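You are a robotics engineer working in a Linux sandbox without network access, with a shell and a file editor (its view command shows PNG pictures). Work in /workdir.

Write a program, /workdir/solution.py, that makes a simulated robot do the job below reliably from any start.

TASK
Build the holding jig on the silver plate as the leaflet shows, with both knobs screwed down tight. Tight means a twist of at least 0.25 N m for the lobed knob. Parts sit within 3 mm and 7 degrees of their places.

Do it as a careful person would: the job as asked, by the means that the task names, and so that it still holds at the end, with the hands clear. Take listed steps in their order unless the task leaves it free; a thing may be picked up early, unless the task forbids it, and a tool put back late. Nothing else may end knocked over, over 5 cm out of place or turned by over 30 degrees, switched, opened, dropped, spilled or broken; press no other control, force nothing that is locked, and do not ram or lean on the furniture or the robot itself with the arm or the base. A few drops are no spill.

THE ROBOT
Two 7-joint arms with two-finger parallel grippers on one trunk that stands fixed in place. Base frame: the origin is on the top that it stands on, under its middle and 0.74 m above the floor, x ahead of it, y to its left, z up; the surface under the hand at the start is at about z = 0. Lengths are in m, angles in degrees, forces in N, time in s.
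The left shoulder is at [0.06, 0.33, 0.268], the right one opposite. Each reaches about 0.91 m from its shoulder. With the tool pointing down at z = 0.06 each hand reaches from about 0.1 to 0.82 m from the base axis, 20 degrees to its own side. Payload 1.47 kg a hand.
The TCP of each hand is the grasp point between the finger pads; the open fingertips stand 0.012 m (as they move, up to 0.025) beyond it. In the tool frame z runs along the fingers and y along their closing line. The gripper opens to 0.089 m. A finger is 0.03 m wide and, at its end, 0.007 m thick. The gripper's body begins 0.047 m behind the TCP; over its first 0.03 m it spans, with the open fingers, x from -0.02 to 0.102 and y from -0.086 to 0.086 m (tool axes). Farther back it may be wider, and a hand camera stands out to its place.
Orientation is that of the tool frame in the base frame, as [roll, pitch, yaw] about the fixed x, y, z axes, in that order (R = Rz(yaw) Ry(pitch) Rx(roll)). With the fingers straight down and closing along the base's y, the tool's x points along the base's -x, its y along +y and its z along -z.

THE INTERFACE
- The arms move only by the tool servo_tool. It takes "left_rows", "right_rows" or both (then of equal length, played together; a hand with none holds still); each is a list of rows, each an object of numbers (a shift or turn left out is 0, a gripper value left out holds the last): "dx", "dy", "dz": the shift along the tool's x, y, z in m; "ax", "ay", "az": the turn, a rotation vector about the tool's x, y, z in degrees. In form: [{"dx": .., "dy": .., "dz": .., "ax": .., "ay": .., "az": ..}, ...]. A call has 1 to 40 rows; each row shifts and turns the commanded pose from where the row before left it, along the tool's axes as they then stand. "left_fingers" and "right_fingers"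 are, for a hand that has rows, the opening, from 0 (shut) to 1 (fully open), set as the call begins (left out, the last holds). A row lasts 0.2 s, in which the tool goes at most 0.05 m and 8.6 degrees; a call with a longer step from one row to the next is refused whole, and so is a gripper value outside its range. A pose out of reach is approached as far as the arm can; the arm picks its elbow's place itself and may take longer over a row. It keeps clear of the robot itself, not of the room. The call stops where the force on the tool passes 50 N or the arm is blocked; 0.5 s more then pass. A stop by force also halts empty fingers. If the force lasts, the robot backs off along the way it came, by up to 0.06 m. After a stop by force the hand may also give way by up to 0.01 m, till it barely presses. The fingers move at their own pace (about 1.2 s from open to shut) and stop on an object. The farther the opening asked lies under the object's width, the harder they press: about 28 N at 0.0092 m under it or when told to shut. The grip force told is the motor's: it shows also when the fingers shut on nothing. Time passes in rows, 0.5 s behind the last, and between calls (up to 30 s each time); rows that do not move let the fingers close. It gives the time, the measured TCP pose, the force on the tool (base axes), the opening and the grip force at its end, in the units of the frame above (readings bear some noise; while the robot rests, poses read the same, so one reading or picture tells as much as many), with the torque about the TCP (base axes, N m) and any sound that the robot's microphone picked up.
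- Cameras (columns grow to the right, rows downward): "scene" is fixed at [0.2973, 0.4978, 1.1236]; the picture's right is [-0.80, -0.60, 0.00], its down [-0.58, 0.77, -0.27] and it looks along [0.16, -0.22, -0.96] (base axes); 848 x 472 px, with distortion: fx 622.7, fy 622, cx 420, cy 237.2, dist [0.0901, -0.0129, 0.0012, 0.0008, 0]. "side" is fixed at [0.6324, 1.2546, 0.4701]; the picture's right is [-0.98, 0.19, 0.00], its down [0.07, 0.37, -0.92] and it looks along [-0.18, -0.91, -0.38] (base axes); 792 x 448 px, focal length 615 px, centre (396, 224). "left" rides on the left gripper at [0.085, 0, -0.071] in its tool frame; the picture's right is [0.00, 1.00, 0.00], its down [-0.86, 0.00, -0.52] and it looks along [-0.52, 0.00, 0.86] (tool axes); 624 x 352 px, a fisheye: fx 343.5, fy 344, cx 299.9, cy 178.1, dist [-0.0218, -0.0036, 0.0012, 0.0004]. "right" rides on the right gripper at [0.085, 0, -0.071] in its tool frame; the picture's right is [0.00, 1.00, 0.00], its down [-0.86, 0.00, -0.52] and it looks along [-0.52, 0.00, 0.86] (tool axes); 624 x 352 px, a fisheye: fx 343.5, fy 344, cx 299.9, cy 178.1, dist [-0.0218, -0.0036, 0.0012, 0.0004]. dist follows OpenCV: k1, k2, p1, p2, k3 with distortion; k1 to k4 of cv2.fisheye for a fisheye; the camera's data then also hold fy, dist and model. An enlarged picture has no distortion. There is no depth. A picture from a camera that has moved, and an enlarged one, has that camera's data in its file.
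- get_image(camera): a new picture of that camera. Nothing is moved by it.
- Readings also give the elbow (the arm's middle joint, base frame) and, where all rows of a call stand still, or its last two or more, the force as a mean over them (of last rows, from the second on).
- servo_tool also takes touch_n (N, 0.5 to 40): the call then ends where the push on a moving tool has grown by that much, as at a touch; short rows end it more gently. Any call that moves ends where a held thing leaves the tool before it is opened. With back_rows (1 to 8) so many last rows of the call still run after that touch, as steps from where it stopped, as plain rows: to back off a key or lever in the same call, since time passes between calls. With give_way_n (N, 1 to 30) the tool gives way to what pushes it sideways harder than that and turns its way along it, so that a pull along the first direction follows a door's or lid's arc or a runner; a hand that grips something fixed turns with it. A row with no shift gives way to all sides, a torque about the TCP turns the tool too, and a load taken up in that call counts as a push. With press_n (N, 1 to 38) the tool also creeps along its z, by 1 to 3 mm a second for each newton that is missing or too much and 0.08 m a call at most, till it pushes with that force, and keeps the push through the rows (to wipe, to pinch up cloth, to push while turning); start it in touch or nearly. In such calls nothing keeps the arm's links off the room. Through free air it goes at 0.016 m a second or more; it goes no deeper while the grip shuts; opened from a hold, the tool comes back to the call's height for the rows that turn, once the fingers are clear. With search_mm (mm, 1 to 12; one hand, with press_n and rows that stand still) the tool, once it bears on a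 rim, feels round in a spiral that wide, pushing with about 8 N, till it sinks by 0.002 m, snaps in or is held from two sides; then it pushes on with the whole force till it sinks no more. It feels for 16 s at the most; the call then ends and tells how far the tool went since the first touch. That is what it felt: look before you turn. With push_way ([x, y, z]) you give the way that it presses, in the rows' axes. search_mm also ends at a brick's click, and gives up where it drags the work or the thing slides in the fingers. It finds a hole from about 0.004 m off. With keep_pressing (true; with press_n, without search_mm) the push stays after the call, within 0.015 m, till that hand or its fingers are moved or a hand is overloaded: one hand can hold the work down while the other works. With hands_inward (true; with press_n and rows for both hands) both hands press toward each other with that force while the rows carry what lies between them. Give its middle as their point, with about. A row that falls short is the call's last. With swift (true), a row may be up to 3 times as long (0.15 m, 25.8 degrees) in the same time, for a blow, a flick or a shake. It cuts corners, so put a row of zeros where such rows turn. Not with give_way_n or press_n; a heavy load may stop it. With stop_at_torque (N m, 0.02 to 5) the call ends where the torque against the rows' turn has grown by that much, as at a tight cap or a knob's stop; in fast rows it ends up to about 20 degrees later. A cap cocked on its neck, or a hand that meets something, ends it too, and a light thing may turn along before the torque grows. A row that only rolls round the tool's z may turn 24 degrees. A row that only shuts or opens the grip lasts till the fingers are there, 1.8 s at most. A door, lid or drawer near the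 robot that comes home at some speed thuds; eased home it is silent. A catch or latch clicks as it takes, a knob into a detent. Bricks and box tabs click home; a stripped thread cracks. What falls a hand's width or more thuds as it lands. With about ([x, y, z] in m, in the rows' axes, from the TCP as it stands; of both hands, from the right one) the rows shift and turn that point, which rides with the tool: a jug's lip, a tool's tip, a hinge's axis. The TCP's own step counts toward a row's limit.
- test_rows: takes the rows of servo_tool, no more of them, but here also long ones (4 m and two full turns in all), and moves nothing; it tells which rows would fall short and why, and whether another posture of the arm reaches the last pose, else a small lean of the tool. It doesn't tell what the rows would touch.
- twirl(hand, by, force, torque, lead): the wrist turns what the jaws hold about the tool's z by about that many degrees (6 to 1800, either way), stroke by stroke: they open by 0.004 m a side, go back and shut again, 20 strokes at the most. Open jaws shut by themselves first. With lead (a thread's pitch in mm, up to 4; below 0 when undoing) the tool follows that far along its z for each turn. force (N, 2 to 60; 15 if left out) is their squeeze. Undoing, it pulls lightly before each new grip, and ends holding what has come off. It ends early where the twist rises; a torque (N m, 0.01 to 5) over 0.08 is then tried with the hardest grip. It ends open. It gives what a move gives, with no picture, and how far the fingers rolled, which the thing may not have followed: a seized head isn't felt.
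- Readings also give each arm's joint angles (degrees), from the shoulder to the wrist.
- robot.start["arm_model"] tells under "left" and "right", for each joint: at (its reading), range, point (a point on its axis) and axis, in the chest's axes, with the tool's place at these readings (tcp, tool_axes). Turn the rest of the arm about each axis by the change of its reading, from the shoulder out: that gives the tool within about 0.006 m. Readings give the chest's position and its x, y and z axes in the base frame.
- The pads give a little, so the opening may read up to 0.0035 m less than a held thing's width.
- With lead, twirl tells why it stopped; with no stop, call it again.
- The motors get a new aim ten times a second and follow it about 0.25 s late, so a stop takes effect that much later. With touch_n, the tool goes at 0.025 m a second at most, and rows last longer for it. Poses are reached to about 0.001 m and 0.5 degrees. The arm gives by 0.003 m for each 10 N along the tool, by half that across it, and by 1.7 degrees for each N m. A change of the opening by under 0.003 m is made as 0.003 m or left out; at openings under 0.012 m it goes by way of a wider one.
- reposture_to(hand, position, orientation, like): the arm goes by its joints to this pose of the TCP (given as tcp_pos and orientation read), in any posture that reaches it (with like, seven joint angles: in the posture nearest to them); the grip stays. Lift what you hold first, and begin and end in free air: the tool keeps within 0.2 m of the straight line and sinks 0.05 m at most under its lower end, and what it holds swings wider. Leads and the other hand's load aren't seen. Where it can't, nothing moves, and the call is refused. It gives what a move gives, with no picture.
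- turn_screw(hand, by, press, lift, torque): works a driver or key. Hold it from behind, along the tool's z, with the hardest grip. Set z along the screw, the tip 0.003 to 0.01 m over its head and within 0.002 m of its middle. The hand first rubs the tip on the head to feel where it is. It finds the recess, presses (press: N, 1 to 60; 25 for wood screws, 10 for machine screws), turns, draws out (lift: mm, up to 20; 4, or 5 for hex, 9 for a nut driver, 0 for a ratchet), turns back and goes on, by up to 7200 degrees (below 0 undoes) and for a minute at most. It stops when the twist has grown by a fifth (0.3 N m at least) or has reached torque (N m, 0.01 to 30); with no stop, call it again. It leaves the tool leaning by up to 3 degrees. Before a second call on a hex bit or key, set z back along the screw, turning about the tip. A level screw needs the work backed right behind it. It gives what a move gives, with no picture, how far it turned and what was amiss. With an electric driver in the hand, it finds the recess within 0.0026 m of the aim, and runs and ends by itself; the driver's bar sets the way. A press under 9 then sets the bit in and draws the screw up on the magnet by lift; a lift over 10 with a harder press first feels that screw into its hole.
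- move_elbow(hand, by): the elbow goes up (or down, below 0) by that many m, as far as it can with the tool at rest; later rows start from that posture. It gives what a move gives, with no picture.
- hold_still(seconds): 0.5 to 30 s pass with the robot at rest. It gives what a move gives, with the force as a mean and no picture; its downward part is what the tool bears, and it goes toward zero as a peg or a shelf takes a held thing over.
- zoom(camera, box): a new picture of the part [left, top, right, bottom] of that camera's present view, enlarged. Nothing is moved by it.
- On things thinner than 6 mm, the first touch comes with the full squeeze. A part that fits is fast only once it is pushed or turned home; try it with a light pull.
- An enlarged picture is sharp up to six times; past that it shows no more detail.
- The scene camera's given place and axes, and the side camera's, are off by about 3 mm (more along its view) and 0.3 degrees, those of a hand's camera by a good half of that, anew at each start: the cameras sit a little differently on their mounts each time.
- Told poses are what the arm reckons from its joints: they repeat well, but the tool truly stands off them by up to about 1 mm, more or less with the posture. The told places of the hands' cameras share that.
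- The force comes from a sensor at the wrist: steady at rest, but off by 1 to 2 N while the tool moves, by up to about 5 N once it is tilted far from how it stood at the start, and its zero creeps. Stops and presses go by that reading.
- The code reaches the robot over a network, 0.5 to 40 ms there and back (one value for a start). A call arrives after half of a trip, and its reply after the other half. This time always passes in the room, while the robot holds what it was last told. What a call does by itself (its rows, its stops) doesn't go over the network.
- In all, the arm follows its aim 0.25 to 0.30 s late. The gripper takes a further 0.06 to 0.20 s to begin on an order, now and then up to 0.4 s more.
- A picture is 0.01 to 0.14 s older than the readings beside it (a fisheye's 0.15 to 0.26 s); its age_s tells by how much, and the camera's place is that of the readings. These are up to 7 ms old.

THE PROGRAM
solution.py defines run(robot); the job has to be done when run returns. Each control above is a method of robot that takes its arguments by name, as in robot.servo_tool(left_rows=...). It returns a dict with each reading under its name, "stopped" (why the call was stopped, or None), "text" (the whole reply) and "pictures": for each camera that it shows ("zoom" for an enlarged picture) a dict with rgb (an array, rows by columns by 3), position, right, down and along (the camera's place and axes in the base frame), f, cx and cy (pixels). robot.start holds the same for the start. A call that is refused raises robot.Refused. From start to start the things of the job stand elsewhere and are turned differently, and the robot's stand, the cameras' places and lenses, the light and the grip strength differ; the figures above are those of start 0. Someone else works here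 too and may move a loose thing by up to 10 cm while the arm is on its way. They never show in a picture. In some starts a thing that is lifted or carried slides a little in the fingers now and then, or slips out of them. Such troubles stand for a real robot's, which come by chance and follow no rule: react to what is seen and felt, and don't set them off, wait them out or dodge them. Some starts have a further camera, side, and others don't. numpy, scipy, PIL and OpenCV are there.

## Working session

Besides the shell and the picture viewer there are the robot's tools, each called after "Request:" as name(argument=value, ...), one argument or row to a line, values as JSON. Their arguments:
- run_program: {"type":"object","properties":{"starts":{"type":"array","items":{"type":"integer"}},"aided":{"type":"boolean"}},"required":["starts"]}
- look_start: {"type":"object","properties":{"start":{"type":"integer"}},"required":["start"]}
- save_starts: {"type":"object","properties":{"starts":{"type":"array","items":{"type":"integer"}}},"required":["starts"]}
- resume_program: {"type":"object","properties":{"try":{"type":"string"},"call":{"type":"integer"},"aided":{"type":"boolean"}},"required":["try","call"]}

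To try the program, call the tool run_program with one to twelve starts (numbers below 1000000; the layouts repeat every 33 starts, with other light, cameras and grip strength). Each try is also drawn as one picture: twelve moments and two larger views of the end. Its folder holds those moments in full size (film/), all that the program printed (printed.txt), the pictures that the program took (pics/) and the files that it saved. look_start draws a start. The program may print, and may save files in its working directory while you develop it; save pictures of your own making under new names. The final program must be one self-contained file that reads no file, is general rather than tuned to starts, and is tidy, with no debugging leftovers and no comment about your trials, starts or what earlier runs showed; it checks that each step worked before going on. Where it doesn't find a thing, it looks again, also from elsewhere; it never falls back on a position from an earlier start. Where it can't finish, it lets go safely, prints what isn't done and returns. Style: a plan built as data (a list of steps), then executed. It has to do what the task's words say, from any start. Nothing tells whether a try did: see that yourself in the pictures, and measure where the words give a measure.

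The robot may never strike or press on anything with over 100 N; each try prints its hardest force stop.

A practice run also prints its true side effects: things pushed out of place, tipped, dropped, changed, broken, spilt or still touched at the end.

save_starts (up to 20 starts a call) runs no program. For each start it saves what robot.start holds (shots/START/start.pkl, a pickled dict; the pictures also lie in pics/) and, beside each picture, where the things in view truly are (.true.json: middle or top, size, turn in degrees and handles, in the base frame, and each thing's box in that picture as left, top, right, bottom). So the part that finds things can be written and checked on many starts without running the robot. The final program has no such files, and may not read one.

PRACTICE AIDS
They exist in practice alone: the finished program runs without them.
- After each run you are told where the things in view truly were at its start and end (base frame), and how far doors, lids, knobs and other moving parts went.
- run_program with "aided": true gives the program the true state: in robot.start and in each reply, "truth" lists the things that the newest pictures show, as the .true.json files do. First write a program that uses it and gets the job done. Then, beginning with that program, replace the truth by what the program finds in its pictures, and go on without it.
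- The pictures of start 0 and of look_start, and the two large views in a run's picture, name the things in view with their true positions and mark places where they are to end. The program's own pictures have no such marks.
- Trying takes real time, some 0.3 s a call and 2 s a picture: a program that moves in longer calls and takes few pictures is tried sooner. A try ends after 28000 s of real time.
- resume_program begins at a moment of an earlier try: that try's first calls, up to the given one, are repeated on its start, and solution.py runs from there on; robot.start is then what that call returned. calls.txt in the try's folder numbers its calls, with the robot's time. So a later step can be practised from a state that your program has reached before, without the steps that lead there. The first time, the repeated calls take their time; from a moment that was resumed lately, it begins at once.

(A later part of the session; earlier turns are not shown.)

```bash
cd /workdir && cat src/a_geometry.py src/b_models.py
```

```text
"""Builds the holding jig on the silver plate, in the order of the leaflet.

Every thing on the bench has a small solid model.  Models are fitted to the edges in the hand
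camera's pictures, grasps and paths are checked against a height map made of the same models,
and parts are seated by feel.  The left arm does the work; the right arm keeps out of its way.
"""
from contextlib import suppress
from dataclasses import dataclass
from functools import cache, cached_property, lru_cache
from itertools import product

import cv2
import numpy as np
from scipy.ndimage import maximum_filter1d
from scipy.optimize import least_squares
from scipy.spatial import ConvexHull
from scipy.spatial.transform import Rotation

MM = 0.001
UP = np.array([0.0, 0.0, 1.0])


class Setback(Exception):
    """A step did not work out and may be tried again."""


# ---------------------------------------------------------------------------------------------
# Poses (4 x 4 matrices) and solid models
# ---------------------------------------------------------------------------------------------

def shift(x=0.0, y=0.0, z=0.0):
    pose = np.eye(4)
    pose[:3, 3] = x, y, z
    return pose


def at(x=0.0, y=0.0, z=0.0):
    """A shift given in millimetres."""
    return shift(x * MM, y * MM, z * MM)


def spin(rotation_vector):
    pose = np.eye(4)
    pose[:3, :3] = cv2.Rodrigues(np.asarray(rotation_vector, float))[0]
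    return pose


def turn(axis, degrees, about=np.zeros(3)):
    rotation = spin(np.eye(3)["xyz".index(axis)] * np.radians(degrees))
    rotation[:3, 3] = about - rotation[:3, :3] @ about
    return rotation


def inverse(pose):
    result = np.eye(4)
    result[:3, :3] = pose[:3, :3].T
    result[:3, 3] = -pose[:3, :3].T @ pose[:3, 3]
    return result


def carry(pose, points):
    return np.asarray(points) @ pose[:3, :3].T + pose[:3, 3]


def unit(vectors):
    vectors = np.asarray(vectors, float)
    return vectors / (np.linalg.norm(vectors, axis=-1, keepdims=True) + 1e-12)


def angle_between(a, b):
    return np.degrees(np.arccos(np.clip(unit(a) @ unit(b), -1.0, 1.0)))


def rotation_between(a, b):
    """Rotation vector (radians, in a's axes) that turns pose a into pose b."""
    return Rotation.from_matrix(a[:3, :3].T @ b[:3, :3]).as_rotvec()


def apart(a, b):
    """The distance (millimetres) and the angle (degrees) between two poses."""
    return (np.linalg.norm(a[:3, 3] - b[:3, 3]) / MM,
            np.degrees(np.linalg.norm(rotation_between(a, b))))


def blend(a, b, share):
    return shift(*share * (b[:3, 3] - a[:3, 3])) @ a @ spin(share * rotation_between(a, b))


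def flattened(pose):
    """A pose set level on the bench."""
    return shift(*pose[:2, 3]) @ turn("z", np.degrees(np.arctan2(pose[1, 0], pose[0, 0])))


def nudge(pose, pivot, step):
    """The pose shifted by step[:3] and turned by step[3:] about a point."""
    return shift(*(pivot + step[:3])) @ spin(step[3:]) @ shift(*-pivot) @ pose


def spread(starts, ends, spacing):
    """Points along line segments, and for each point the index of its segment."""
    counts = np.maximum(1, np.round(np.linalg.norm(ends - starts, axis=1) / spacing)).astype(int)
    index = np.repeat(np.arange(len(starts)), counts)
    along = (np.arange(len(index)) - (np.cumsum(counts) - counts)[index] + 0.5) / counts[index]
    return starts[index] + along[:, None] * (ends - starts)[index], index


class Solid:
    """A nearly convex body, skinned over a stack of rings that are given in millimetres."""

    def __init__(self, rings, colour, pose=np.eye(4)):
        self.rings = carry(pose, np.asarray(rings, float) * MM)
        self.colour = colour
        self.corners = self.rings.reshape(-1, 3)
        hull = ConvexHull(self.corners)
        self.planes = np.unique(hull.equations.round(6), axis=0)
        self.volume = hull.volume
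        self.centre = (self.corners.min(0) + self.corners.max(0)) / 2
        self.radius = np.linalg.norm(self.corners - self.centre, axis=1).max()

    def segments(self):
        """The mesh's edges: starts, ends, and the normals of the faces on either side."""
        rings, middle = self.rings, self.corners.mean(0)
        ahead = np.roll(rings, -1, axis=1)
        sides = unit(np.cross(ahead[1:] - rings[:-1], rings[1:] - ahead[:-1]))
        sides *= np.sign(np.sum(sides * (rings[1:] - middle), axis=-1, keepdims=True))
        cap = unit(np.cross(rings[0], ahead[0]).sum(0))
        cap = np.broadcast_to(cap * np.sign(cap @ (rings[0].mean(0) - middle)), rings[:1].shape)
        faces = np.concatenate([cap, sides, -cap])
        pairs = ((rings, rings[:-1]), (ahead, rings[1:]), (faces[:-1], sides),
                 (faces[1:], np.roll(sides, 1, axis=1)))
        return [np.concatenate(pair).reshape(-1, 3) for pair in pairs]

    def skin(self, spacing):
        """Points all over the surface."""
        rings = self.rings
        stack = np.concatenate([rings[:1] * 0 + rings[0].mean(0), rings,
                                rings[:1] * 0 + rings[-1].mean(0)])
        loops = []
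        for a, b in zip(stack[:-1], stack[1:]):
            count = int(np.linalg.norm(b - a, axis=1).max() / spacing) + 2
            loops.extend(np.linspace(a, b, count))
        loops = np.array(loops)
        points = spread(loops.reshape(-1, 3), np.roll(loops, -1, axis=1).reshape(-1, 3), spacing)[0]
        points = np.vstack([self.corners, points])
        return points[np.unique(np.round(points / (0.7 * spacing)), axis=0, return_index=True)[1]]

    def crossed(self, origins, rays, first=0.0, last=1.0):
        """Which of the lines origin + t * ray run through the solid for first < t < last."""
        depth = origins @ self.planes[:, :3].T + self.planes[:, 3] + 0.2 * MM
        rate = rays @ self.planes[:, :3].T
        t = -depth / np.where(np.abs(rate) < 1e-12, 1e-12, rate)
        enter = np.where(rate <= -1e-12, t, first).max(1, initial=first)
        leave = np.where(rate > -1e-12, t, last).min(1, initial=last)
        return enter < leave


def circle(radius, z, count=32):
    angles = np.arange(count) * 2 * np.pi / count
    return np.c_[radius * np.cos(angles), radius * np.sin(angles), np.full(count, float(z))]


def rod(radius, low, high, colour, chamfers=(0, 0), pose=np.eye(4)):
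    """A cylinder along z, with chamfers at its lower and upper end."""
    below, above = chamfers
    profile = [(radius - below, low), (radius, low + below), (radius, high - above),
               (radius - above, high)]
    count = 32 if radius > 4.5 else 16
    return Solid([circle(r, z, count) for r, z in dict.fromkeys(profile)], colour, pose)


def slab(outline, low, high, colour, pose=np.eye(4)):
    """A polygon in the xy plane, drawn out from one height to another."""
    return Solid([[(x, y, z) for x, y in outline] for z in (low, high)], colour, pose)


def block(xs, ys, zs, colour, pose=np.eye(4), corner=0):
    """A box whose upright edges may be rounded."""
    arc = np.linspace(0, 90, 5 if corner else 1)
    centres = [(xs[1] - corner, ys[1] - corner), (xs[0] + corner, ys[1] - corner),
               (xs[0] + corner, ys[0] + corner), (xs[1] - corner, ys[0] + corner)]
    outline = [(x + corner * np.cos(a), y + corner * np.sin(a))
               for i, (x, y) in enumerate(centres) for a in np.radians(90 * i + arc)]
    return slab(outline, *zs, colour, pose)


def dowel(x):
    """A steel pin under a part's foot."""
    return rod(3, -11, 0, "metal", (1.5, 0), at(x))


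def bore(radius, chamfer, pose):
    """The rims of a hole that opens along the z axis of a pose."""
    rims = [circle(radius + chamfer, 0), circle(radius, -chamfer)]
    return [(carry(pose, rim * MM), pose[:3, 2]) for rim in rims[:2 if chamfer else 1]]


class Model:
    """Solids and hole rims, with points along their edges for matching to pictures."""

    def __init__(self, solids, rims=(), spacing=1.5 * MM):
        self.solids = solids
        self.corners = np.vstack([solid.corners for solid in solids])
        self.centre = (self.corners.min(0) + self.corners.max(0)) / 2
        self.radius = np.linalg.norm(self.corners - self.centre, axis=1).max()
        self.small = self.radius < 60 * MM
        groups = [solid.segments() for solid in solids]
        groups += [[rim, np.roll(rim, -1, axis=0)] + [np.tile(normal, (len(rim), 1))] * 2
                   for rim, normal in rims]
        owner = np.concatenate([np.full(len(group[0]), i) for i, group in enumerate(groups)])
        starts, ends, left, right = (np.vstack(column) for column in zip(*groups))
        self.points, index = spread(starts, ends, spacing)
        self.seg = (index, starts, ends)  # DEV
        self.tangents = unit(ends - starts)[index]
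        self.left, self.right, self.owner = left[index], right[index], owner[index]
        self.is_rim = self.owner >= len(solids)
        self.is_crease = np.sum(self.left * self.right, axis=1) < np.cos(np.radians(28))
        length = np.linalg.norm(ends - starts, axis=1) / np.bincount(index)
        self.share = np.minimum(length[index] / spacing, 1.0)

    @cached_property
    def skin(self):
        return np.vstack([solid.skin(3 * MM) for solid in self.solids])

    def hides(self, points, rays, first=0.0, last=1.0, owner=None):
        """Which lines of sight (in the model's frame) the solids block, but for a point's own."""
        hidden = np.zeros(len(points), bool)
        directions = unit(rays)
        for i, solid in enumerate(self.solids):
            near = np.linalg.norm(np.cross(solid.centre - points, directions), axis=1) < solid.radius
            near &= ~hidden if owner is None else ~hidden & (owner != i)
            if near.any():
                hidden[near] = solid.crossed(points[near], rays[near], first, last)
        return hidden


@dataclass(eq=False)
class Thing:
    """A model at a pose in the base frame; for a part of the jig, also its kind."""
    model: Model
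    pose: np.ndarray
    part: "Part" = None

    @property
    def centre(self):
        return carry(self.pose, self.model.centre)

    def hides(self, points, eye):
        back = inverse(self.pose)
        points = carry(back, points)
        return self.model.hides(points, carry(back, eye) - points)

    def holds(self, points, depth):
        """Which points lie at least so deep within the thing."""
        points = carry(inverse(self.pose), points)
        return np.any([(points @ solid.planes[:, :3].T + solid.planes[:, 3]).max(1) < -depth
                       for solid in self.model.solids], axis=0)


# ---------------------------------------------------------------------------------------------
# The things of the job (all sizes in millimetres)
# ---------------------------------------------------------------------------------------------

UNDERSIDE = turn("x", 180)
HALF_TURN = turn("z", 180)
ROUND = [turn("z", angle) for angle in range(0, 360, 15)]


@dataclass(eq=False)
class Part:
    """A kind of part.  Its origin lies at its foot, and it goes in against its z axis."""
    name: str
    model: Model
    nest: np.ndarray    # its pose in a parts tray
    entry: float        # how far above its seat it first meets what takes it
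    grips: list         # frames whose y axis is a line along which its first solid can be held
    twins: tuple = (np.eye(4),)  # the motions that leave it looking the same
    slack: float = 0.0  # how far it may slide into its seat by itself
    lookalikes: tuple = ()  # the motions that leave it looking nearly the same
    pitch: float = 0.0  # of its thread, if it is screwed on

    def at(self, pose):
        return Thing(self.model, pose, self)

    @cached_property
    def centre_of_mass(self):
        solids = self.model.solids
        masses = [solid.volume * (2.5 if solid.colour == "metal" else 1) for solid in solids]
        return np.average([solid.corners.mean(0) for solid in solids], 0, masses)

    @cached_property
    def rests(self):
        """The ways it can lie on a level surface, as (pose, whether it lies firmly) pairs."""
        points = self.model.corners - self.centre_of_mass
        planes = np.unique(ConvexHull(points).equations.round(5), axis=0)
        rests, known = [], []
        for plane in planes[np.argsort(-planes[:, 3])]:
            up = -plane[:3]
            stands = (planes[:, :3] @ (up * plane[3]) + planes[:, 3]).max() < 0.05 * MM
            if not stands or any(angle_between(up, other) < 12 for other in known):
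                continue
            ups = [twin[:3, :3] @ up for twin in self.twins]
            known += ups
            up = min(ups, key=lambda option: round(abs(option[1]), 2))
            pose = laid(self.model, Rotation.align_vectors([UP], [up])[0].as_matrix())
            rocked = [(turn("x", 10) @ heading @ pose)[2, :3] for heading in ROUND]
            heights = -(points @ np.transpose(rocked)).min(0)
            rests.append((pose, heights.min() > -plane[3] - 0.1 * MM))
        return rests


def laid(model, axes):
    """The pose with these axes in which a model touches z = 0, its middle over the origin."""
    pose = np.eye(4)
    pose[:3, :3] = axes
    pose[:3, 3] = -(axes @ model.centre)
    pose[2, 3] = -(model.corners @ axes[2]).min()
    return pose


def lobes(z, inset):
    angles = np.arange(48) * np.pi / 24
    ring = circle(1, z, 48)
    ring[:, :2] *= (17.25 - inset + 1.35 * np.cos(6 * angles))[:, None]
    return ring


HOLDER_BLOCK = at(0, -5.1, 12.1) @ turn("x", -20)
HOLDER_MOUTH = HOLDER_BLOCK @ at(z=26.2)

POST = Part(
    "stop post",
    Model([rod(7.5, 0, 62, "pale", (1.5, 1.5)), rod(4, -11.7, 0, "metal", (1.5, 0))]),
    nest=at(123, 0, 22.4), entry=12, grips=ROUND[:1], twins=ROUND)
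RISER = Part(
    "riser block",
    Model([block((-18, 18), (-18, 18), (0, 30), "blue"), dowel(-11), dowel(11)],
          bore(6.4, 1.2, at(z=30))),
    nest=at(100, 64, 22.4), entry=11, grips=ROUND[::6], twins=ROUND[::12],
    lookalikes=ROUND[6:7])
CELL = Part(
    "load cell",
    Model([rod(16, 0, 5, "metal", (1.1, 0)), rod(16, 5, 10, "metal"),
           rod(16, 10, 15, "metal", (0, 1.1)), rod(5, 15, 22, "metal", (0, 1.5)),
           rod(6, -9, 0, "metal", (1.5, 0))]),
    nest=at(0, 0, 22.4), entry=9, grips=ROUND[:1], twins=ROUND)
PAD = Part(
    "rest pad",
    Model([rod(20, 0, 13, "black", (0, 1.5))], bore(5.4, 1.5, UNDERSIDE)),
    nest=at(96, -64, 22.4), entry=7, grips=ROUND[:1], twins=ROUND)
HOLDER = Part(
    "probe holder",
    Model([block((-14.9, 14.9), (-14, 14), (0, 26.2), "blue", HOLDER_BLOCK),
           block((-18, 18), (-20.1, 17.9), (0, 6.8), "blue"),
           slab([(6.8, -18.1), (6.8, 8), (16.8, -18.1)], -14.5, 14.5, "blue", turn("y", -90)),
           dowel(-11), dowel(11)], bore(9.5, 1.7, HOLDER_MOUTH)),
    nest=at(12, 66, 22.4), entry=11, grips=[HOLDER_BLOCK @ twin for twin in ROUND[::6]])
PROBE = Part(
    "touch probe",
    Model([rod(9, 0, 53, "blue", (1.8, 0)), rod(8, 53, 64, "metal", (0, 1)),
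           rod(4, 64, 74, "metal", (0, 2))]),
    nest=at(63, 0, 4.4), entry=20, grips=ROUND[:1], twins=ROUND)
TOWER = Part(
    "clamp tower",
    Model([block((-24.1, 11.9), (-15, 15), (0, 72), "blue"), dowel(-15),
           rod(2.5, 72, 80.8, "metal", (0, 1), at(-15))],
          bore(4.5, 1.7, at(z=72)) + bore(4.5, 1.7, UNDERSIDE)),
    nest=at(-72, 66, 22.4), entry=102, grips=ROUND[::6])
ARM = Part(
    "clamp arm",
    Model([block((-22, 47), (-9, 9), (0, 12), "metal", corner=2.5),
           rod(5, -6, 0, "blue", (1.1, 0), at(39.7))],
          [rim for face in (at(z=12), UNDERSIDE)
           for rim in bore(4.5, 1, face) + bore(3, 1, at(-15) @ face)]),
    nest=at(-98, 0, 29.4), entry=30, grips=[turn("x", angle) for angle in (0, 90, 180, 270)])
WASHER = Part(
    "brass washer",
    Model([rod(10.7, 0, 6, "metal", (0.5, 0.5))],
          bore(4.4, 1.2, at(z=6)) + bore(4.4, 1.2, UNDERSIDE), spacing=MM),
    nest=at(-80, -64, 29.4), entry=18, grips=ROUND[:1],
    twins=ROUND + [twin @ at(z=6) @ UNDERSIDE for twin in ROUND], slack=7)
KNOB = Part(
    "lobed knob",
    Model([Solid([lobes(8, 1.7), lobes(9.7, 0), lobes(19.8, 0), lobes(21.5, 1.7)], "black"),
           rod(8.75, 0, 8, "black")]),
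    nest=at(8, -64, 22.4) @ turn("z", 30), entry=12, grips=ROUND[:1], twins=ROUND[::4], pitch=1.25)
PARTS = [POST, RISER, CELL, PAD, HOLDER, PROBE, TOWER, ARM, WASHER, KNOB]

PLATE_HOLES = [(44, 71, 5), (33, 18, 4), (55, 18, 4), (115, 18, 4), (33, -57, 4), (55, -57, 4)]
PLATE = Model(
    [block((-135, 135), (-85, 85), (0, 18), "pale")]
    + [rod(4, 18, 120, "metal", (0, 1.5), at(x, 18)) for x in (-100, 100)],
    [rim for x, y, radius in PLATE_HOLES for side in (-1, 1)
     for rim in bore(radius, 0, at(side * x, y, 18))], spacing=2.5 * MM)
TRAY_HOLES = [(1, 66, 3.7), (23, 66, 3.7), (89, 64, 3.7), (111, 64, 3.7), (0, 0, 6.7)]
TRAY = Model([block((-126.6, 143.1), (-92, 91.7), (0, 22.4), "green", corner=4)],
             [rim for x, y, radius in TRAY_HOLES for rim in bore(radius, 0, at(x, y, 22.4))],
             spacing=3 * MM)
LEAFLET = Model([block((-208, 208), (-154, 154), (-4, 0), "pale", turn("x", 60) @ at(y=154))],
                spacing=8 * MM)
LEAFLET_AND_WALL = Model([block((-218, 218), (0, 320), (-4, 10), "pale", turn("x", 60)),
                          block((-1000, 1000), (135, 600), (0, 950), "pale")], spacing=1)
ROBOT = Model([rod(64, 0, 88, "pale"), block((-125, 84), (-32, 32), (85, 116), "black"),
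               block((-140, 24), (-24, 24), (116, 400), "black")]
              + [rod(70, 0, 350, "pale", pose=at(60, y)) for y in (-330, 330)], spacing=1)
UNKNOWN = Model([rod(36, 0, 55, "pale")], spacing=1)

FULL_OPENING = 88.8
HAND_BODY = [block((-21, 21), (-53, 53), (-75, -47), "pale"),
             block((-56, 30), (-53, 53), (-120, -75), "pale"),
             block((72, 110), (-15, 15), (-100, -60), "black")]
HAND_CAMERA = at(85, 0, -71) @ turn("y", -31.1) @ turn("z", 90)


def fingertip(opening):
    """How far the fingertips stand beyond the TCP; the fingers swing out on links."""
    return np.sqrt(55 ** 2 - (35.465 - (FULL_OPENING - opening) / 2) ** 2) - 30


@cache
def fingers(opening):
    """The fingers and their links in the tool frame."""
    tip, half = fingertip(opening), opening / 2
    pad = [(tip - 39, -15.5), (tip - 4, -15.5), (tip - 1.2, -14.3), (tip, -11.5),
           (tip, 11.5), (tip - 1.2, 14.3), (tip - 4, 15.5), (tip - 39, 15.5)]
    knuckle = min(half + 52, 86)
    link = [(tip - 38, half + 4), (tip - 39, half + 19), (tip - 54, half + 35),
            (tip - 64, knuckle), (-85, knuckle), (-85, 10), (tip - 60, half - 4)]
    solids = []
    for side in (np.eye(4), HALF_TURN):
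        across = side @ turn("y", -90)
        solids += [slab(pad, half, half + 6.6, "black", across @ turn("x", -90)),
                   block((-9.5, 9.5), (half + 6, half + 13.7), (tip - 48, tip - 8), "black", side),
                   slab(link, -14, 14, "black", across)]
    return Model(solids, spacing=1)


@cache
def hand_points(*openings):
    """Points on the hand and wrist, in the tool frame, for keeping them clear of things."""
    solids = [(solid, 13) for solid in HAND_BODY]
    solids += [(solid, 9) for solid in fingers(max(openings)).solids[2::3]]
    solids += [(solid, 6) for solid in fingers(max(openings)).solids[1::3]]
    solids += [(solid, 6) for opening in openings for solid in fingers(opening).solids[::3]]
    points = [solid.skin(spacing * MM) for solid, spacing in solids]
    return np.vstack(points + [circle(66, z, 16) * MM for z in (-200, -250, -300)])
```

```bash
cd /workdir && cat src/c_vision.py src/d_layout.py
```

```text
# ---------------------------------------------------------------------------------------------
# Pictures, and fitting models to them
# ---------------------------------------------------------------------------------------------

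class Camera:
    """Where a camera stands (x right, y down, z along its view) and how its lens draws."""

    def __init__(self, picture, pose=None):
        if pose is None:
            axes = np.column_stack([picture[key] for key in ("right", "down", "along")])
            pose = shift(*picture["position"])
            pose[:3, :3] = Rotation.from_matrix(axes).as_matrix()
        self.pose = pose
        self.picture = picture
        self.focal = np.array([picture["f"], picture.get("fy", picture["f"])], float)
        self.middle = np.array([picture["cx"], picture["cy"]], float)
        self.size = np.array(picture["rgb"].shape[1::-1])

    @property
    def eye(self):
        return self.pose[:3, 3]

    def project(self, points):
        local = (np.asarray(points) - self.eye) @ self.pose[:3, :3]
        lens = self.picture.get("model")
        if lens == "fisheye":
            off_axis = np.hypot(local[..., 0], local[..., 1]) + 1e-12
            angle = np.arctan2(off_axis, local[..., 2])
            bent = angle * np.polyval([*self.picture["dist"][::-1], 1], np.minimum(angle, 1.3) ** 2)
            return local[..., :2] * (bent / off_axis)[..., None] * self.focal + self.middle
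        flat = local[..., :2] / np.maximum(local[..., 2:], 1e-3)
        if lens is not None:
            k1, k2, p1, p2, k3 = self.picture["dist"]
            x, y = flat[..., 0], flat[..., 1]
            r2 = np.minimum(x * x + y * y, 2.0)
            gain = 1 + r2 * (k1 + r2 * (k2 + r2 * k3))
            flat = np.stack([x * gain + 2 * p1 * x * y + p2 * (r2 + 2 * x * x),
                             y * gain + p1 * (r2 + 2 * y * y) + 2 * p2 * x * y], axis=-1)
        return flat * self.focal + self.middle

    def shows(self, pixels, border=2):
        return np.all((pixels > border) & (pixels < self.size - border), axis=-1)

    def pixels_per_metre(self, point):
        return self.focal[0] / np.linalg.norm(point - self.eye)


def sample(image, pixels):
    """Image values at pixel places (a grid of them), zero outside."""
    grid = (pixels - 0.5).astype(np.float32)
    return cv2.remap(image, grid[..., 0], grid[..., 1], cv2.INTER_LINEAR)


def ramp(values, low, high):
    return np.clip((values - low) / (high - low), 0.0, 1.0)


def blueness(rgb):
    return ramp((rgb[..., 2] - rgb[..., 0]) / (rgb[..., 2] + rgb[..., 0] + 12), 0.10, 0.26)


DIRECTIONS = 8
COLOUR_MAPS = {"blue": DIRECTIONS, "black": DIRECTIONS + 2, "pale": DIRECTIONS + 4}


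class View(Camera):
    """A picture, with the things that were in front of the camera when it was taken."""

    def __init__(self, picture, pose=None, screens=()):
        super().__init__(picture, pose)
        self.screens = list(screens)
        self.rgb = picture["rgb"].astype(np.float32)
        self.level = max(float(np.percentile(self.rgb.mean(2), 70)), 30.0)
        self.tone = np.log(self.rgb / self.level + 0.2)

    @cached_property
    def half_maps(self):
        return self.maps(0.5)

    def maps(self, scale):
        """Shrunken maps of edges by direction, then of each colour and its absence."""
        def shrunk(image):
            return cv2.resize(image, None, fx=scale, fy=scale, interpolation=cv2.INTER_AREA)

        tone, rgb = cv2.GaussianBlur(shrunk(self.tone), (0, 0), 0.6), shrunk(self.rgb)
        gx, gy = (cv2.Sobel(tone, cv2.CV_32F, *order, scale=0.125) for order in ((1, 0), (0, 1)))
        strength = np.sqrt(np.mean(gx * gx + gy * gy, axis=2)) + 1e-6
        layers = []
        for angle in np.arange(DIRECTIONS) * np.pi / DIRECTIONS:
            across = np.sqrt(np.mean((gx * np.cos(angle) + gy * np.sin(angle)) ** 2, axis=2))
            edge = (across / strength) ** 6 * strength / (strength + 0.05)
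            layers.append(cv2.GaussianBlur(edge.astype(np.float32), (0, 0), 0.7))
        blue = blueness(rgb)
        black = ramp(rgb.mean(2) / self.level, 0.62, 0.42) * (1 - blue)
        pale = 1 - np.maximum(blue, black)
        return np.array(layers + [blue, 1 - blue, black, 1 - black, pale, 1 - pale], np.float32)


@dataclass
class Edges:
    """The edge points of a model that a view shows."""
    index: np.ndarray
    points: np.ndarray
    pixels: np.ndarray
    normals: np.ndarray
    outline: np.ndarray
    weights: np.ndarray


def visible_edges(model, pose, view, screens=(), every=1):
    eye = carry(inverse(pose), view.eye)
    rays = eye - model.points
    left, right = (np.einsum("ij,ij->i", rays, n) > 0 for n in (model.left, model.right))
    index = np.flatnonzero((left != right) | (left & (model.is_crease | model.is_rim)))[::every]
    points = carry(pose, model.points[index])
    index = index[view.shows(view.project(points), 4) & ((points[:, 2] > 1.5 * MM) | model.small)]
    starts = model.points[index] + 2 * MM * unit(rays[index]) * model.is_rim[index, None]
    index = index[~model.hides(starts, rays[index], owner=model.owner[index])]
    for screen in (*view.screens, *screens) if len(index) else ():
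        index = index[~screen.hides(carry(pose, model.points[index]), view.eye)]
    local = model.points[index]
    outward = unit(np.cross(model.tangents[index], rays[index]))
    outward *= np.where(np.einsum("ij,ij->i", outward, model.left[index] + model.right[index]) < 0,
                        -1.0, 1.0)[:, None]
    beside = local + 1.2 * MM * outward
    outline = (left != right)[index] & ~model.hides(beside, eye - beside, first=-1.0)
    points = carry(pose, local)
    pixels = view.project(points)
    along = unit(view.project(carry(pose, local + 0.1 * MM * model.tangents[index])) - pixels)
    normals = along[:, ::-1] * (1, -1)
    normals *= np.where(np.sum(normals * (view.project(carry(pose, beside)) - pixels), 1) < 0,
                        -1.0, 1.0)[:, None]
    foreshortened = np.linalg.norm(np.cross(model.tangents[index], unit(rays[index])), axis=1)
    weights = np.where(outline, 1.0, np.where(model.is_rim[index], 0.8, 0.4))
    return Edges(index, points, pixels, normals, outline,
                 weights * model.share[index] * foreshortened)


def template(model, edges, pixels_per_mm):
    """Pixel places, map numbers and weights that say what a model looks like in a view."""
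    angle = np.arctan2(edges.normals[:, 1], edges.normals[:, 0])
    places, layers = [edges.pixels], [np.round(angle / np.pi * DIRECTIONS).astype(int) % DIRECTIONS]
    weights = [edges.weights]
    colours = np.array([solid.colour for solid in model.solids] + [""])
    colours = colours[np.minimum(model.owner[edges.index], len(model.solids))]
    for colour, layer in COLOUR_MAPS.items():
        chosen = edges.outline & (colours == colour)
        sides = ((-1.5, 0), (-4.0, 0), (2.0, 1)) if colour != "pale" else ((-2.0, 0),)
        for reach, absent in sides:
            places.append(edges.pixels[chosen] + edges.normals[chosen] * reach * pixels_per_mm)
            layers.append(np.full(chosen.sum(), layer + absent))
            weights.append(edges.weights[chosen] * (0.5 if absent else 0.25))
    return np.vstack(places), np.concatenate(layers), np.concatenate(weights)


def search(model, views, poses, offsets, screens=(), grain=1.0 * MM, keep=1, every=1):
    """Tries every pose at every offset, and returns the best as (score, pose) pairs."""
    scores = np.zeros((len(poses), len(offsets)))
    totals = np.zeros(len(poses))
    centre = carry(poses[0], model.centre)
    for view in views:
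        density = view.pixels_per_metre(centre)
        scale = min(1.0, 1.0 / (density * grain))
        moves = np.round((view.project(centre + offsets) - view.project(centre)) * scale).astype(int)
        moves, back = np.unique(moves, axis=0, return_inverse=True)
        pad = int(np.abs(moves).max() + 5 * MM * density * scale) + 2
        maps = np.pad(view.maps(scale), ((0, 0), (pad, pad), (pad, pad)))
        _, height, width = maps.shape
        steps = moves[:, 1] * width + moves[:, 0]
        for i, pose in enumerate(poses):
            edges = visible_edges(model, pose, view, screens, every)
            places, layers, weights = template(model, edges, density * MM)
            column, row = (np.floor(places * scale).astype(int) + pad).T
            cells = (layers * height + row) * width + column
            scores[i] += (maps.ravel()[steps[:, None] + cells] @ weights)[back.ravel()]
            totals[i] += weights.sum()
    scores /= totals[:, None] + 8.0 / every
    best = scores.argmax(1)
    order = np.argsort(-scores.max(1))[:keep]
    return [(scores[i, best[i]], shift(*offsets[best[i]]) @ poses[i]) for i in order]


def find_edges(view, edges, reach):
    """For each edge point: how far off (pixels) the picture's edge lies, and how clear it is."""
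    if not len(edges.pixels):
        return np.zeros(0), np.zeros(0)
    density = view.pixels_per_metre(edges.points.mean(0))
    step = max(0.5, reach * density / 10)
    offsets = np.arange(-14, 15) * step
    across = edges.pixels[:, None] + offsets[None, :, None] * edges.normals[:, None]
    along = edges.normals[:, None, ::-1] * (1, -1) * max(1.0, 0.3 * MM * density)
    profile = np.mean([sample(view.rgb, across + k * along) for k in (-1.5, -0.5, 0.5, 1.5)], 0)
    profile = cv2.GaussianBlur(profile, (7, 1), max(0.7, 0.8 / step))
    change = profile[:, 4:] - profile[:, :-4]
    slope = np.linalg.norm(change, axis=2)
    contrast = np.sqrt(np.mean((change / (profile[:, 2:-2] + 0.2 * view.level)) ** 2, axis=2))
    contrast *= view.shows(across[:, 2:-2], 2 + 2 * step)
    before, middle, after = slope[:, :-2], slope[:, 1:-1], slope[:, 2:]
    contrast = contrast[:, 1:-1] * ((middle >= before) & (middle > after))
    offsets = offsets[3:-3]
    best = (np.sqrt(contrast) * np.exp(-0.5 * (offsets / (6 * step)) ** 2)).argmax(1)
    rows = np.arange(len(best))
    a, b, c = before[rows, best], middle[rows, best], after[rows, best]
    fine = np.clip((a - c) / (2 * np.minimum(a - 2 * b + c, -1e-6)), -0.5, 0.5)
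    return offsets[best] + fine * step, ramp(contrast[rows, best], 0.04, 0.2)


def freedom(millimetres, degrees, frame=np.eye(4)):
    """How firmly a fit is tied to its first guess, from the leeway along a frame's axes."""
    leeway = np.r_[np.multiply(millimetres, MM), np.radians(degrees)]
    axes = np.kron(np.eye(2), frame[:3, :3])
    return axes @ np.diag(leeway ** -2.0) @ axes.T


def level(millimetres, degrees):
    """Ties for a thing that stands on a level surface."""
    return freedom((millimetres, millimetres, 0.3), (0.05, 0.05, degrees))


def fit(things, views, ties, screens=(), reaches=(2.5, 1.5, 1.0, 0.7, 0.5), guess=None):
    """Moves things, as one rigid body, onto the edges in the views; returns that motion.

    The motion is tied to none at all; its search may begin at a guess.
    """
    pivot = np.mean([thing.centre for thing in things], axis=0)
    state = np.zeros(6)
    if guess is not None:
        state = np.r_[carry(guess, pivot) - pivot, rotation_between(np.eye(4), guess)]
    for reach in reaches:
        rows, misses, weights = [], [], []
        motion = nudge(np.eye(4), pivot, state)
        moved = [Thing(thing.model, motion @ thing.pose) for thing in things]
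        for view, thing in product(views, moved):
            others = [other for other in moved if other is not thing]
            edges = visible_edges(thing.model, thing.pose, view, (*screens, *others))
            offsets, clarity = find_edges(view, edges, reach * MM)
            slopes = np.column_stack([
                np.sum((view.project(edges.points + 1e-5 * axis) - edges.pixels) * edges.normals, 1)
                for axis in np.eye(3)]) / 1e-5
            density = np.linalg.norm(slopes, axis=1)
            slopes /= density[:, None]
            rows.append(np.c_[slopes, np.cross(edges.points - pivot - state[:3], slopes)])
            misses.append(offsets / density)
            weights.append(edges.weights * clarity)
        rows, misses, weights = np.vstack(rows), np.concatenate(misses), np.concatenate(weights)
        weights *= 30 * len(views) / max(weights.sum(), 30 * len(views)) / (0.2 * MM) ** 2
        step = np.zeros(6)
        for _ in range(5):
            robust = weights / (1 + ((misses - rows @ step) / (0.35 * reach * MM)) ** 2) ** 2
            step = np.linalg.solve(rows.T * robust @ rows + ties, rows.T * robust @ misses - ties @ state)
        state += step
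    return nudge(np.eye(4), pivot, state)


def agreement(thing, views, screens=(), tolerance=0.45):
    """The share of a thing's edges and colours that the views bear out, from 0 to 1."""
    found = total = 0.0
    for view in views:
        edges = visible_edges(thing.model, thing.pose, view, screens)
        density = view.pixels_per_metre(thing.centre)
        offsets, clarity = find_edges(view, edges, 2.2 * tolerance * MM)
        close = np.exp(-0.5 * (offsets / max(tolerance * MM * density, 0.7)) ** 2)
        places, layers, weights = template(thing.model, edges, density * MM)
        count = len(offsets)
        cells = np.clip(places[count:] * 0.5, 0, view.size // 2 - 1).astype(int)
        colours = view.half_maps[layers[count:], cells[:, 1], cells[:, 0]]
        found += weights @ np.r_[close * clarity, colours]
        total += weights.sum()
    return found / (total + 8.0)



# ---------------------------------------------------------------------------------------------
# The bench seen from above
# ---------------------------------------------------------------------------------------------

class Grid:
    """Square cells over the space within the left arm's reach."""

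    def __init__(self, cell):
        self.cell = cell
        self.origin = np.array([-0.25, -0.5])
        self.shape = (round(1.56 / cell), round(1.44 / cell))

    def points(self, height=0.0):
        rows, columns = np.indices(self.shape) + 0.5
        return np.dstack([columns * self.cell + self.origin[0], rows * self.cell + self.origin[1],
                          np.broadcast_to(height, self.shape)])

    def cells(self, points):
        return (points[..., :2] - self.origin) / self.cell

    def index(self, points):
        """The numbers of the cells under points, for reading a flattened map."""
        column, row = ((np.clip((points[..., i] - float(self.origin[i])) / self.cell, 0, size - 1))
                       .astype(np.int32) for i, size in enumerate(self.shape[::-1]))
        return row * self.shape[1] + column


def disc(radius):
    return cv2.getStructuringElement(cv2.MORPH_ELLIPSE, (2 * round(radius) + 1,) * 2)


def colour_terms(rgb):
    """Brightness, coolness and greenness, as logarithms."""
    red, green, blue = np.moveaxis(np.log(rgb + 4), -1, 0)
    return np.stack([(red + green + blue) / 3, blue - red, 2 * green - red - blue], axis=-1)


SURFACE_COLOURS = {PLATE: (0.55, 0.40, -0.08), TRAY: (-0.2, 0.40, 0.02), LEAFLET: (0.15, 0.28, -0.06)}
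COLOUR_SCATTER = np.array([0.28, 0.11, 0.06])


class Overview:
    """A wide view, redrawn from above with its colours measured against the wooden top."""

    def __init__(self, view):
        self.view = view
        self.grid = Grid(4 * MM)
        terms, shown = self.plan(0.0)
        wood = shown & (terms[..., 1] < np.percentile(terms[shown][:, 1], 15) + 0.12)
        self.wood_colour = np.median(terms[wood], axis=0)
        wood = cv2.morphologyEx(wood.astype(np.uint8), cv2.MORPH_OPEN, disc(2))
        _, labels, sizes, _ = cv2.connectedComponentsWithStats(wood)
        rows, columns = np.nonzero(wood & (sizes[:, cv2.CC_STAT_AREA] > 1500)[labels])
        self.bench = cv2.fillConvexPoly(np.zeros_like(wood), cv2.convexHull(np.c_[columns, rows]), 1)

    def plan(self, height, grid=None):
        pixels = self.view.project((grid or self.grid).points(height))
        hidden = silhouettes(self.view, self.view.screens, 4)
        shown = self.view.shows(pixels) & (sample(hidden, pixels) == 0)
        return colour_terms(sample(self.view.rgb, pixels)), shown

    def find(self, model, count):
        """Likely poses of a large flat thing, from the colour within and around its face."""
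        corners = model.solids[0].rings[-1]
        middle = corners.mean(0)
        rim = spread(corners, np.roll(corners, -1, axis=0), 30 * MM)[0] - middle
        inward = -unit(rim) * 12 * MM
        marks = np.vstack([rim + inward, 0.5 * rim, rim - inward]) + middle
        weights = np.repeat([0.7, 0.3, -1.0], len(rim)) / len(rim)
        levels = np.round(marks[:, 2] / (10 * MM)).astype(int)
        pad, likeness = 100, {}
        for level in set(levels):
            terms, shown = self.plan(level * 10 * MM)
            off = (terms - self.wood_colour - SURFACE_COLOURS[model]) / COLOUR_SCATTER
            alike = np.where(shown, np.exp(-0.25 * np.sum(off ** 2, axis=-1)), 0.3)
            likeness[level] = np.pad(cv2.blur(alike.astype(np.float32), (3, 3)), pad)
        headings = np.arange(0, 360, 4)
        height, width = self.grid.shape
        scores = np.zeros((len(headings), height, width), np.float32)
        for score, heading in zip(scores, headings):
            steps = np.round(carry(turn("z", heading), marks)[:, :2] / self.grid.cell).astype(int) + pad
            for (column, row), level, weight in zip(steps, levels, weights):
                score += np.float32(weight) * likeness[level][row:row + height, column:column + width]
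        best, places, poses = scores.max(0) * self.bench, self.grid.points(), []
        for _ in range(count):
            cell = np.unravel_index(best.argmax(), best.shape)
            poses.append(shift(*places[cell]) @ turn("z", headings[scores[:, *cell].argmax()]))
            best[np.linalg.norm(places - places[cell], axis=-1) < 0.12] = 0
        return poses

    def locate(self, model, count, contents=()):
        """The things of a large flat kind that the view bears out, at most so many."""
        found = []
        for pose in self.find(model, count + 1):
            options = []
            for start in (pose, pose @ turn("z", 180, about=model.centre)):
                group = [Thing(model, start)] + [part.at(start @ part.nest) for part in contents]
                motion = fit(group[:1], [self.view], level(20, 6), reaches=(16, 10, 6, 4, 3))
                scores = [agreement(Thing(thing.model, motion @ thing.pose), [self.view], tolerance=2.5)
                          for thing in group]
                options.append(((scores[0] + np.mean(scores)) / 2, Thing(model, motion @ start)))
            found.append(max(options, key=lambda option: option[0]))
            note("locate", [round(float(f[0]), 2) for f in options])  # DEV
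        found.sort(key=lambda option: -option[0])
        return [thing for score, thing in found[:count] if score > 0.38]

    def on_bench(self, points, margin):
        inner = cv2.erode(self.bench, disc(margin / self.grid.cell))
        return inner.ravel()[self.grid.index(points)] > 0

    def clutter(self, surfaces, known):
        """Places on the bench where something lies that is not among the known things."""
        grid = Grid(2 * MM)
        kinds = np.zeros(grid.shape, np.uint8)
        heights = np.zeros(grid.shape)
        for kind, surface in enumerate(surfaces, 1):
            face = carry(surface.pose, surface.model.solids[0].rings[-1])
            cv2.fillConvexPoly(kinds, grid.cells(face).astype(np.int32), kind)
            heights[kinds == kind] = face[0, 2]
        terms, shown = self.plan(heights, grid)
        hidden = silhouettes(self.view, known, 6)
        for surface in surfaces:
            hidden |= markings(self.view, surface)
        shown &= sample(hidden, self.view.project(grid.points(heights))) == 0
        shown &= self.on_bench(grid.points(), 12 * MM)
        odd = np.zeros(grid.shape, np.uint8)
        for kind in np.unique(kinds[shown]):
            area = shown & (kinds == kind)
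            usual = np.median(terms[area], axis=0)
            plain = (area & (np.abs((terms - usual) / COLOUR_SCATTER).max(-1) < 2)).astype(np.float32)
            usual = (cv2.blur(terms * plain[..., None], (41, 41))
                     / (cv2.blur(plain, (41, 41))[..., None] + 1e-6))
            odd |= area & (np.linalg.norm((terms - usual) / COLOUR_SCATTER, axis=-1) > 1.1)
        odd = cv2.morphologyEx(cv2.morphologyEx(odd, cv2.MORPH_CLOSE, disc(1)), cv2.MORPH_OPEN, disc(2))
        self.odd = odd; self.shown = shown; self.terms = terms  # DEV
        count, labels, sizes, _ = cv2.connectedComponentsWithStats(cv2.dilate(odd, disc(2)))
        places, sites = grid.points(heights), []
        for label in np.argsort(-sizes[:, cv2.CC_STAT_AREA]):
            blob = places[(labels == label) & (odd > 0)]
            if 25 <= len(blob) <= 2000:
                site = np.r_[blob[:, :2].mean(0), np.median(blob[:, 2])]
                sites.append(site + (self.view.eye - site) * (1, 1, 0) * 0.02 / self.view.eye[2])
        return sites


def silhouettes(view, things, margin):
    """A mask of the pixels that things cover, widened by a margin in millimetres."""
    mask = np.zeros(view.size[::-1], np.uint8)
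    for thing in things:
        for solid in thing.model.solids:
            corners = carry(thing.pose, solid.corners)
            corners = corners[(corners - view.eye) @ view.pose[:3, 2] > 0.02]
            if len(corners) > 2:
                outline = cv2.convexHull(view.project(corners).astype(np.int32))
                width = 2 * margin * MM * view.pixels_per_metre(corners.mean(0))
                cv2.fillConvexPoly(mask, outline, 1)
                cv2.polylines(mask, [outline], True, 1, int(np.clip(width, 1, 60)))
    return mask


def markings(view, surface):
    """A mask of the pixels near the edges, holes and studs of the plate or a tray."""
    mask = np.zeros(view.size[::-1], np.uint8)
    radius = int(5 * MM * view.pixels_per_metre(surface.centre)) + 1
    for pixel in view.project(carry(surface.pose, surface.model.points)).astype(int):
        cv2.circle(mask, tuple(map(int, pixel)), radius, 1, -1)
    return mask
```

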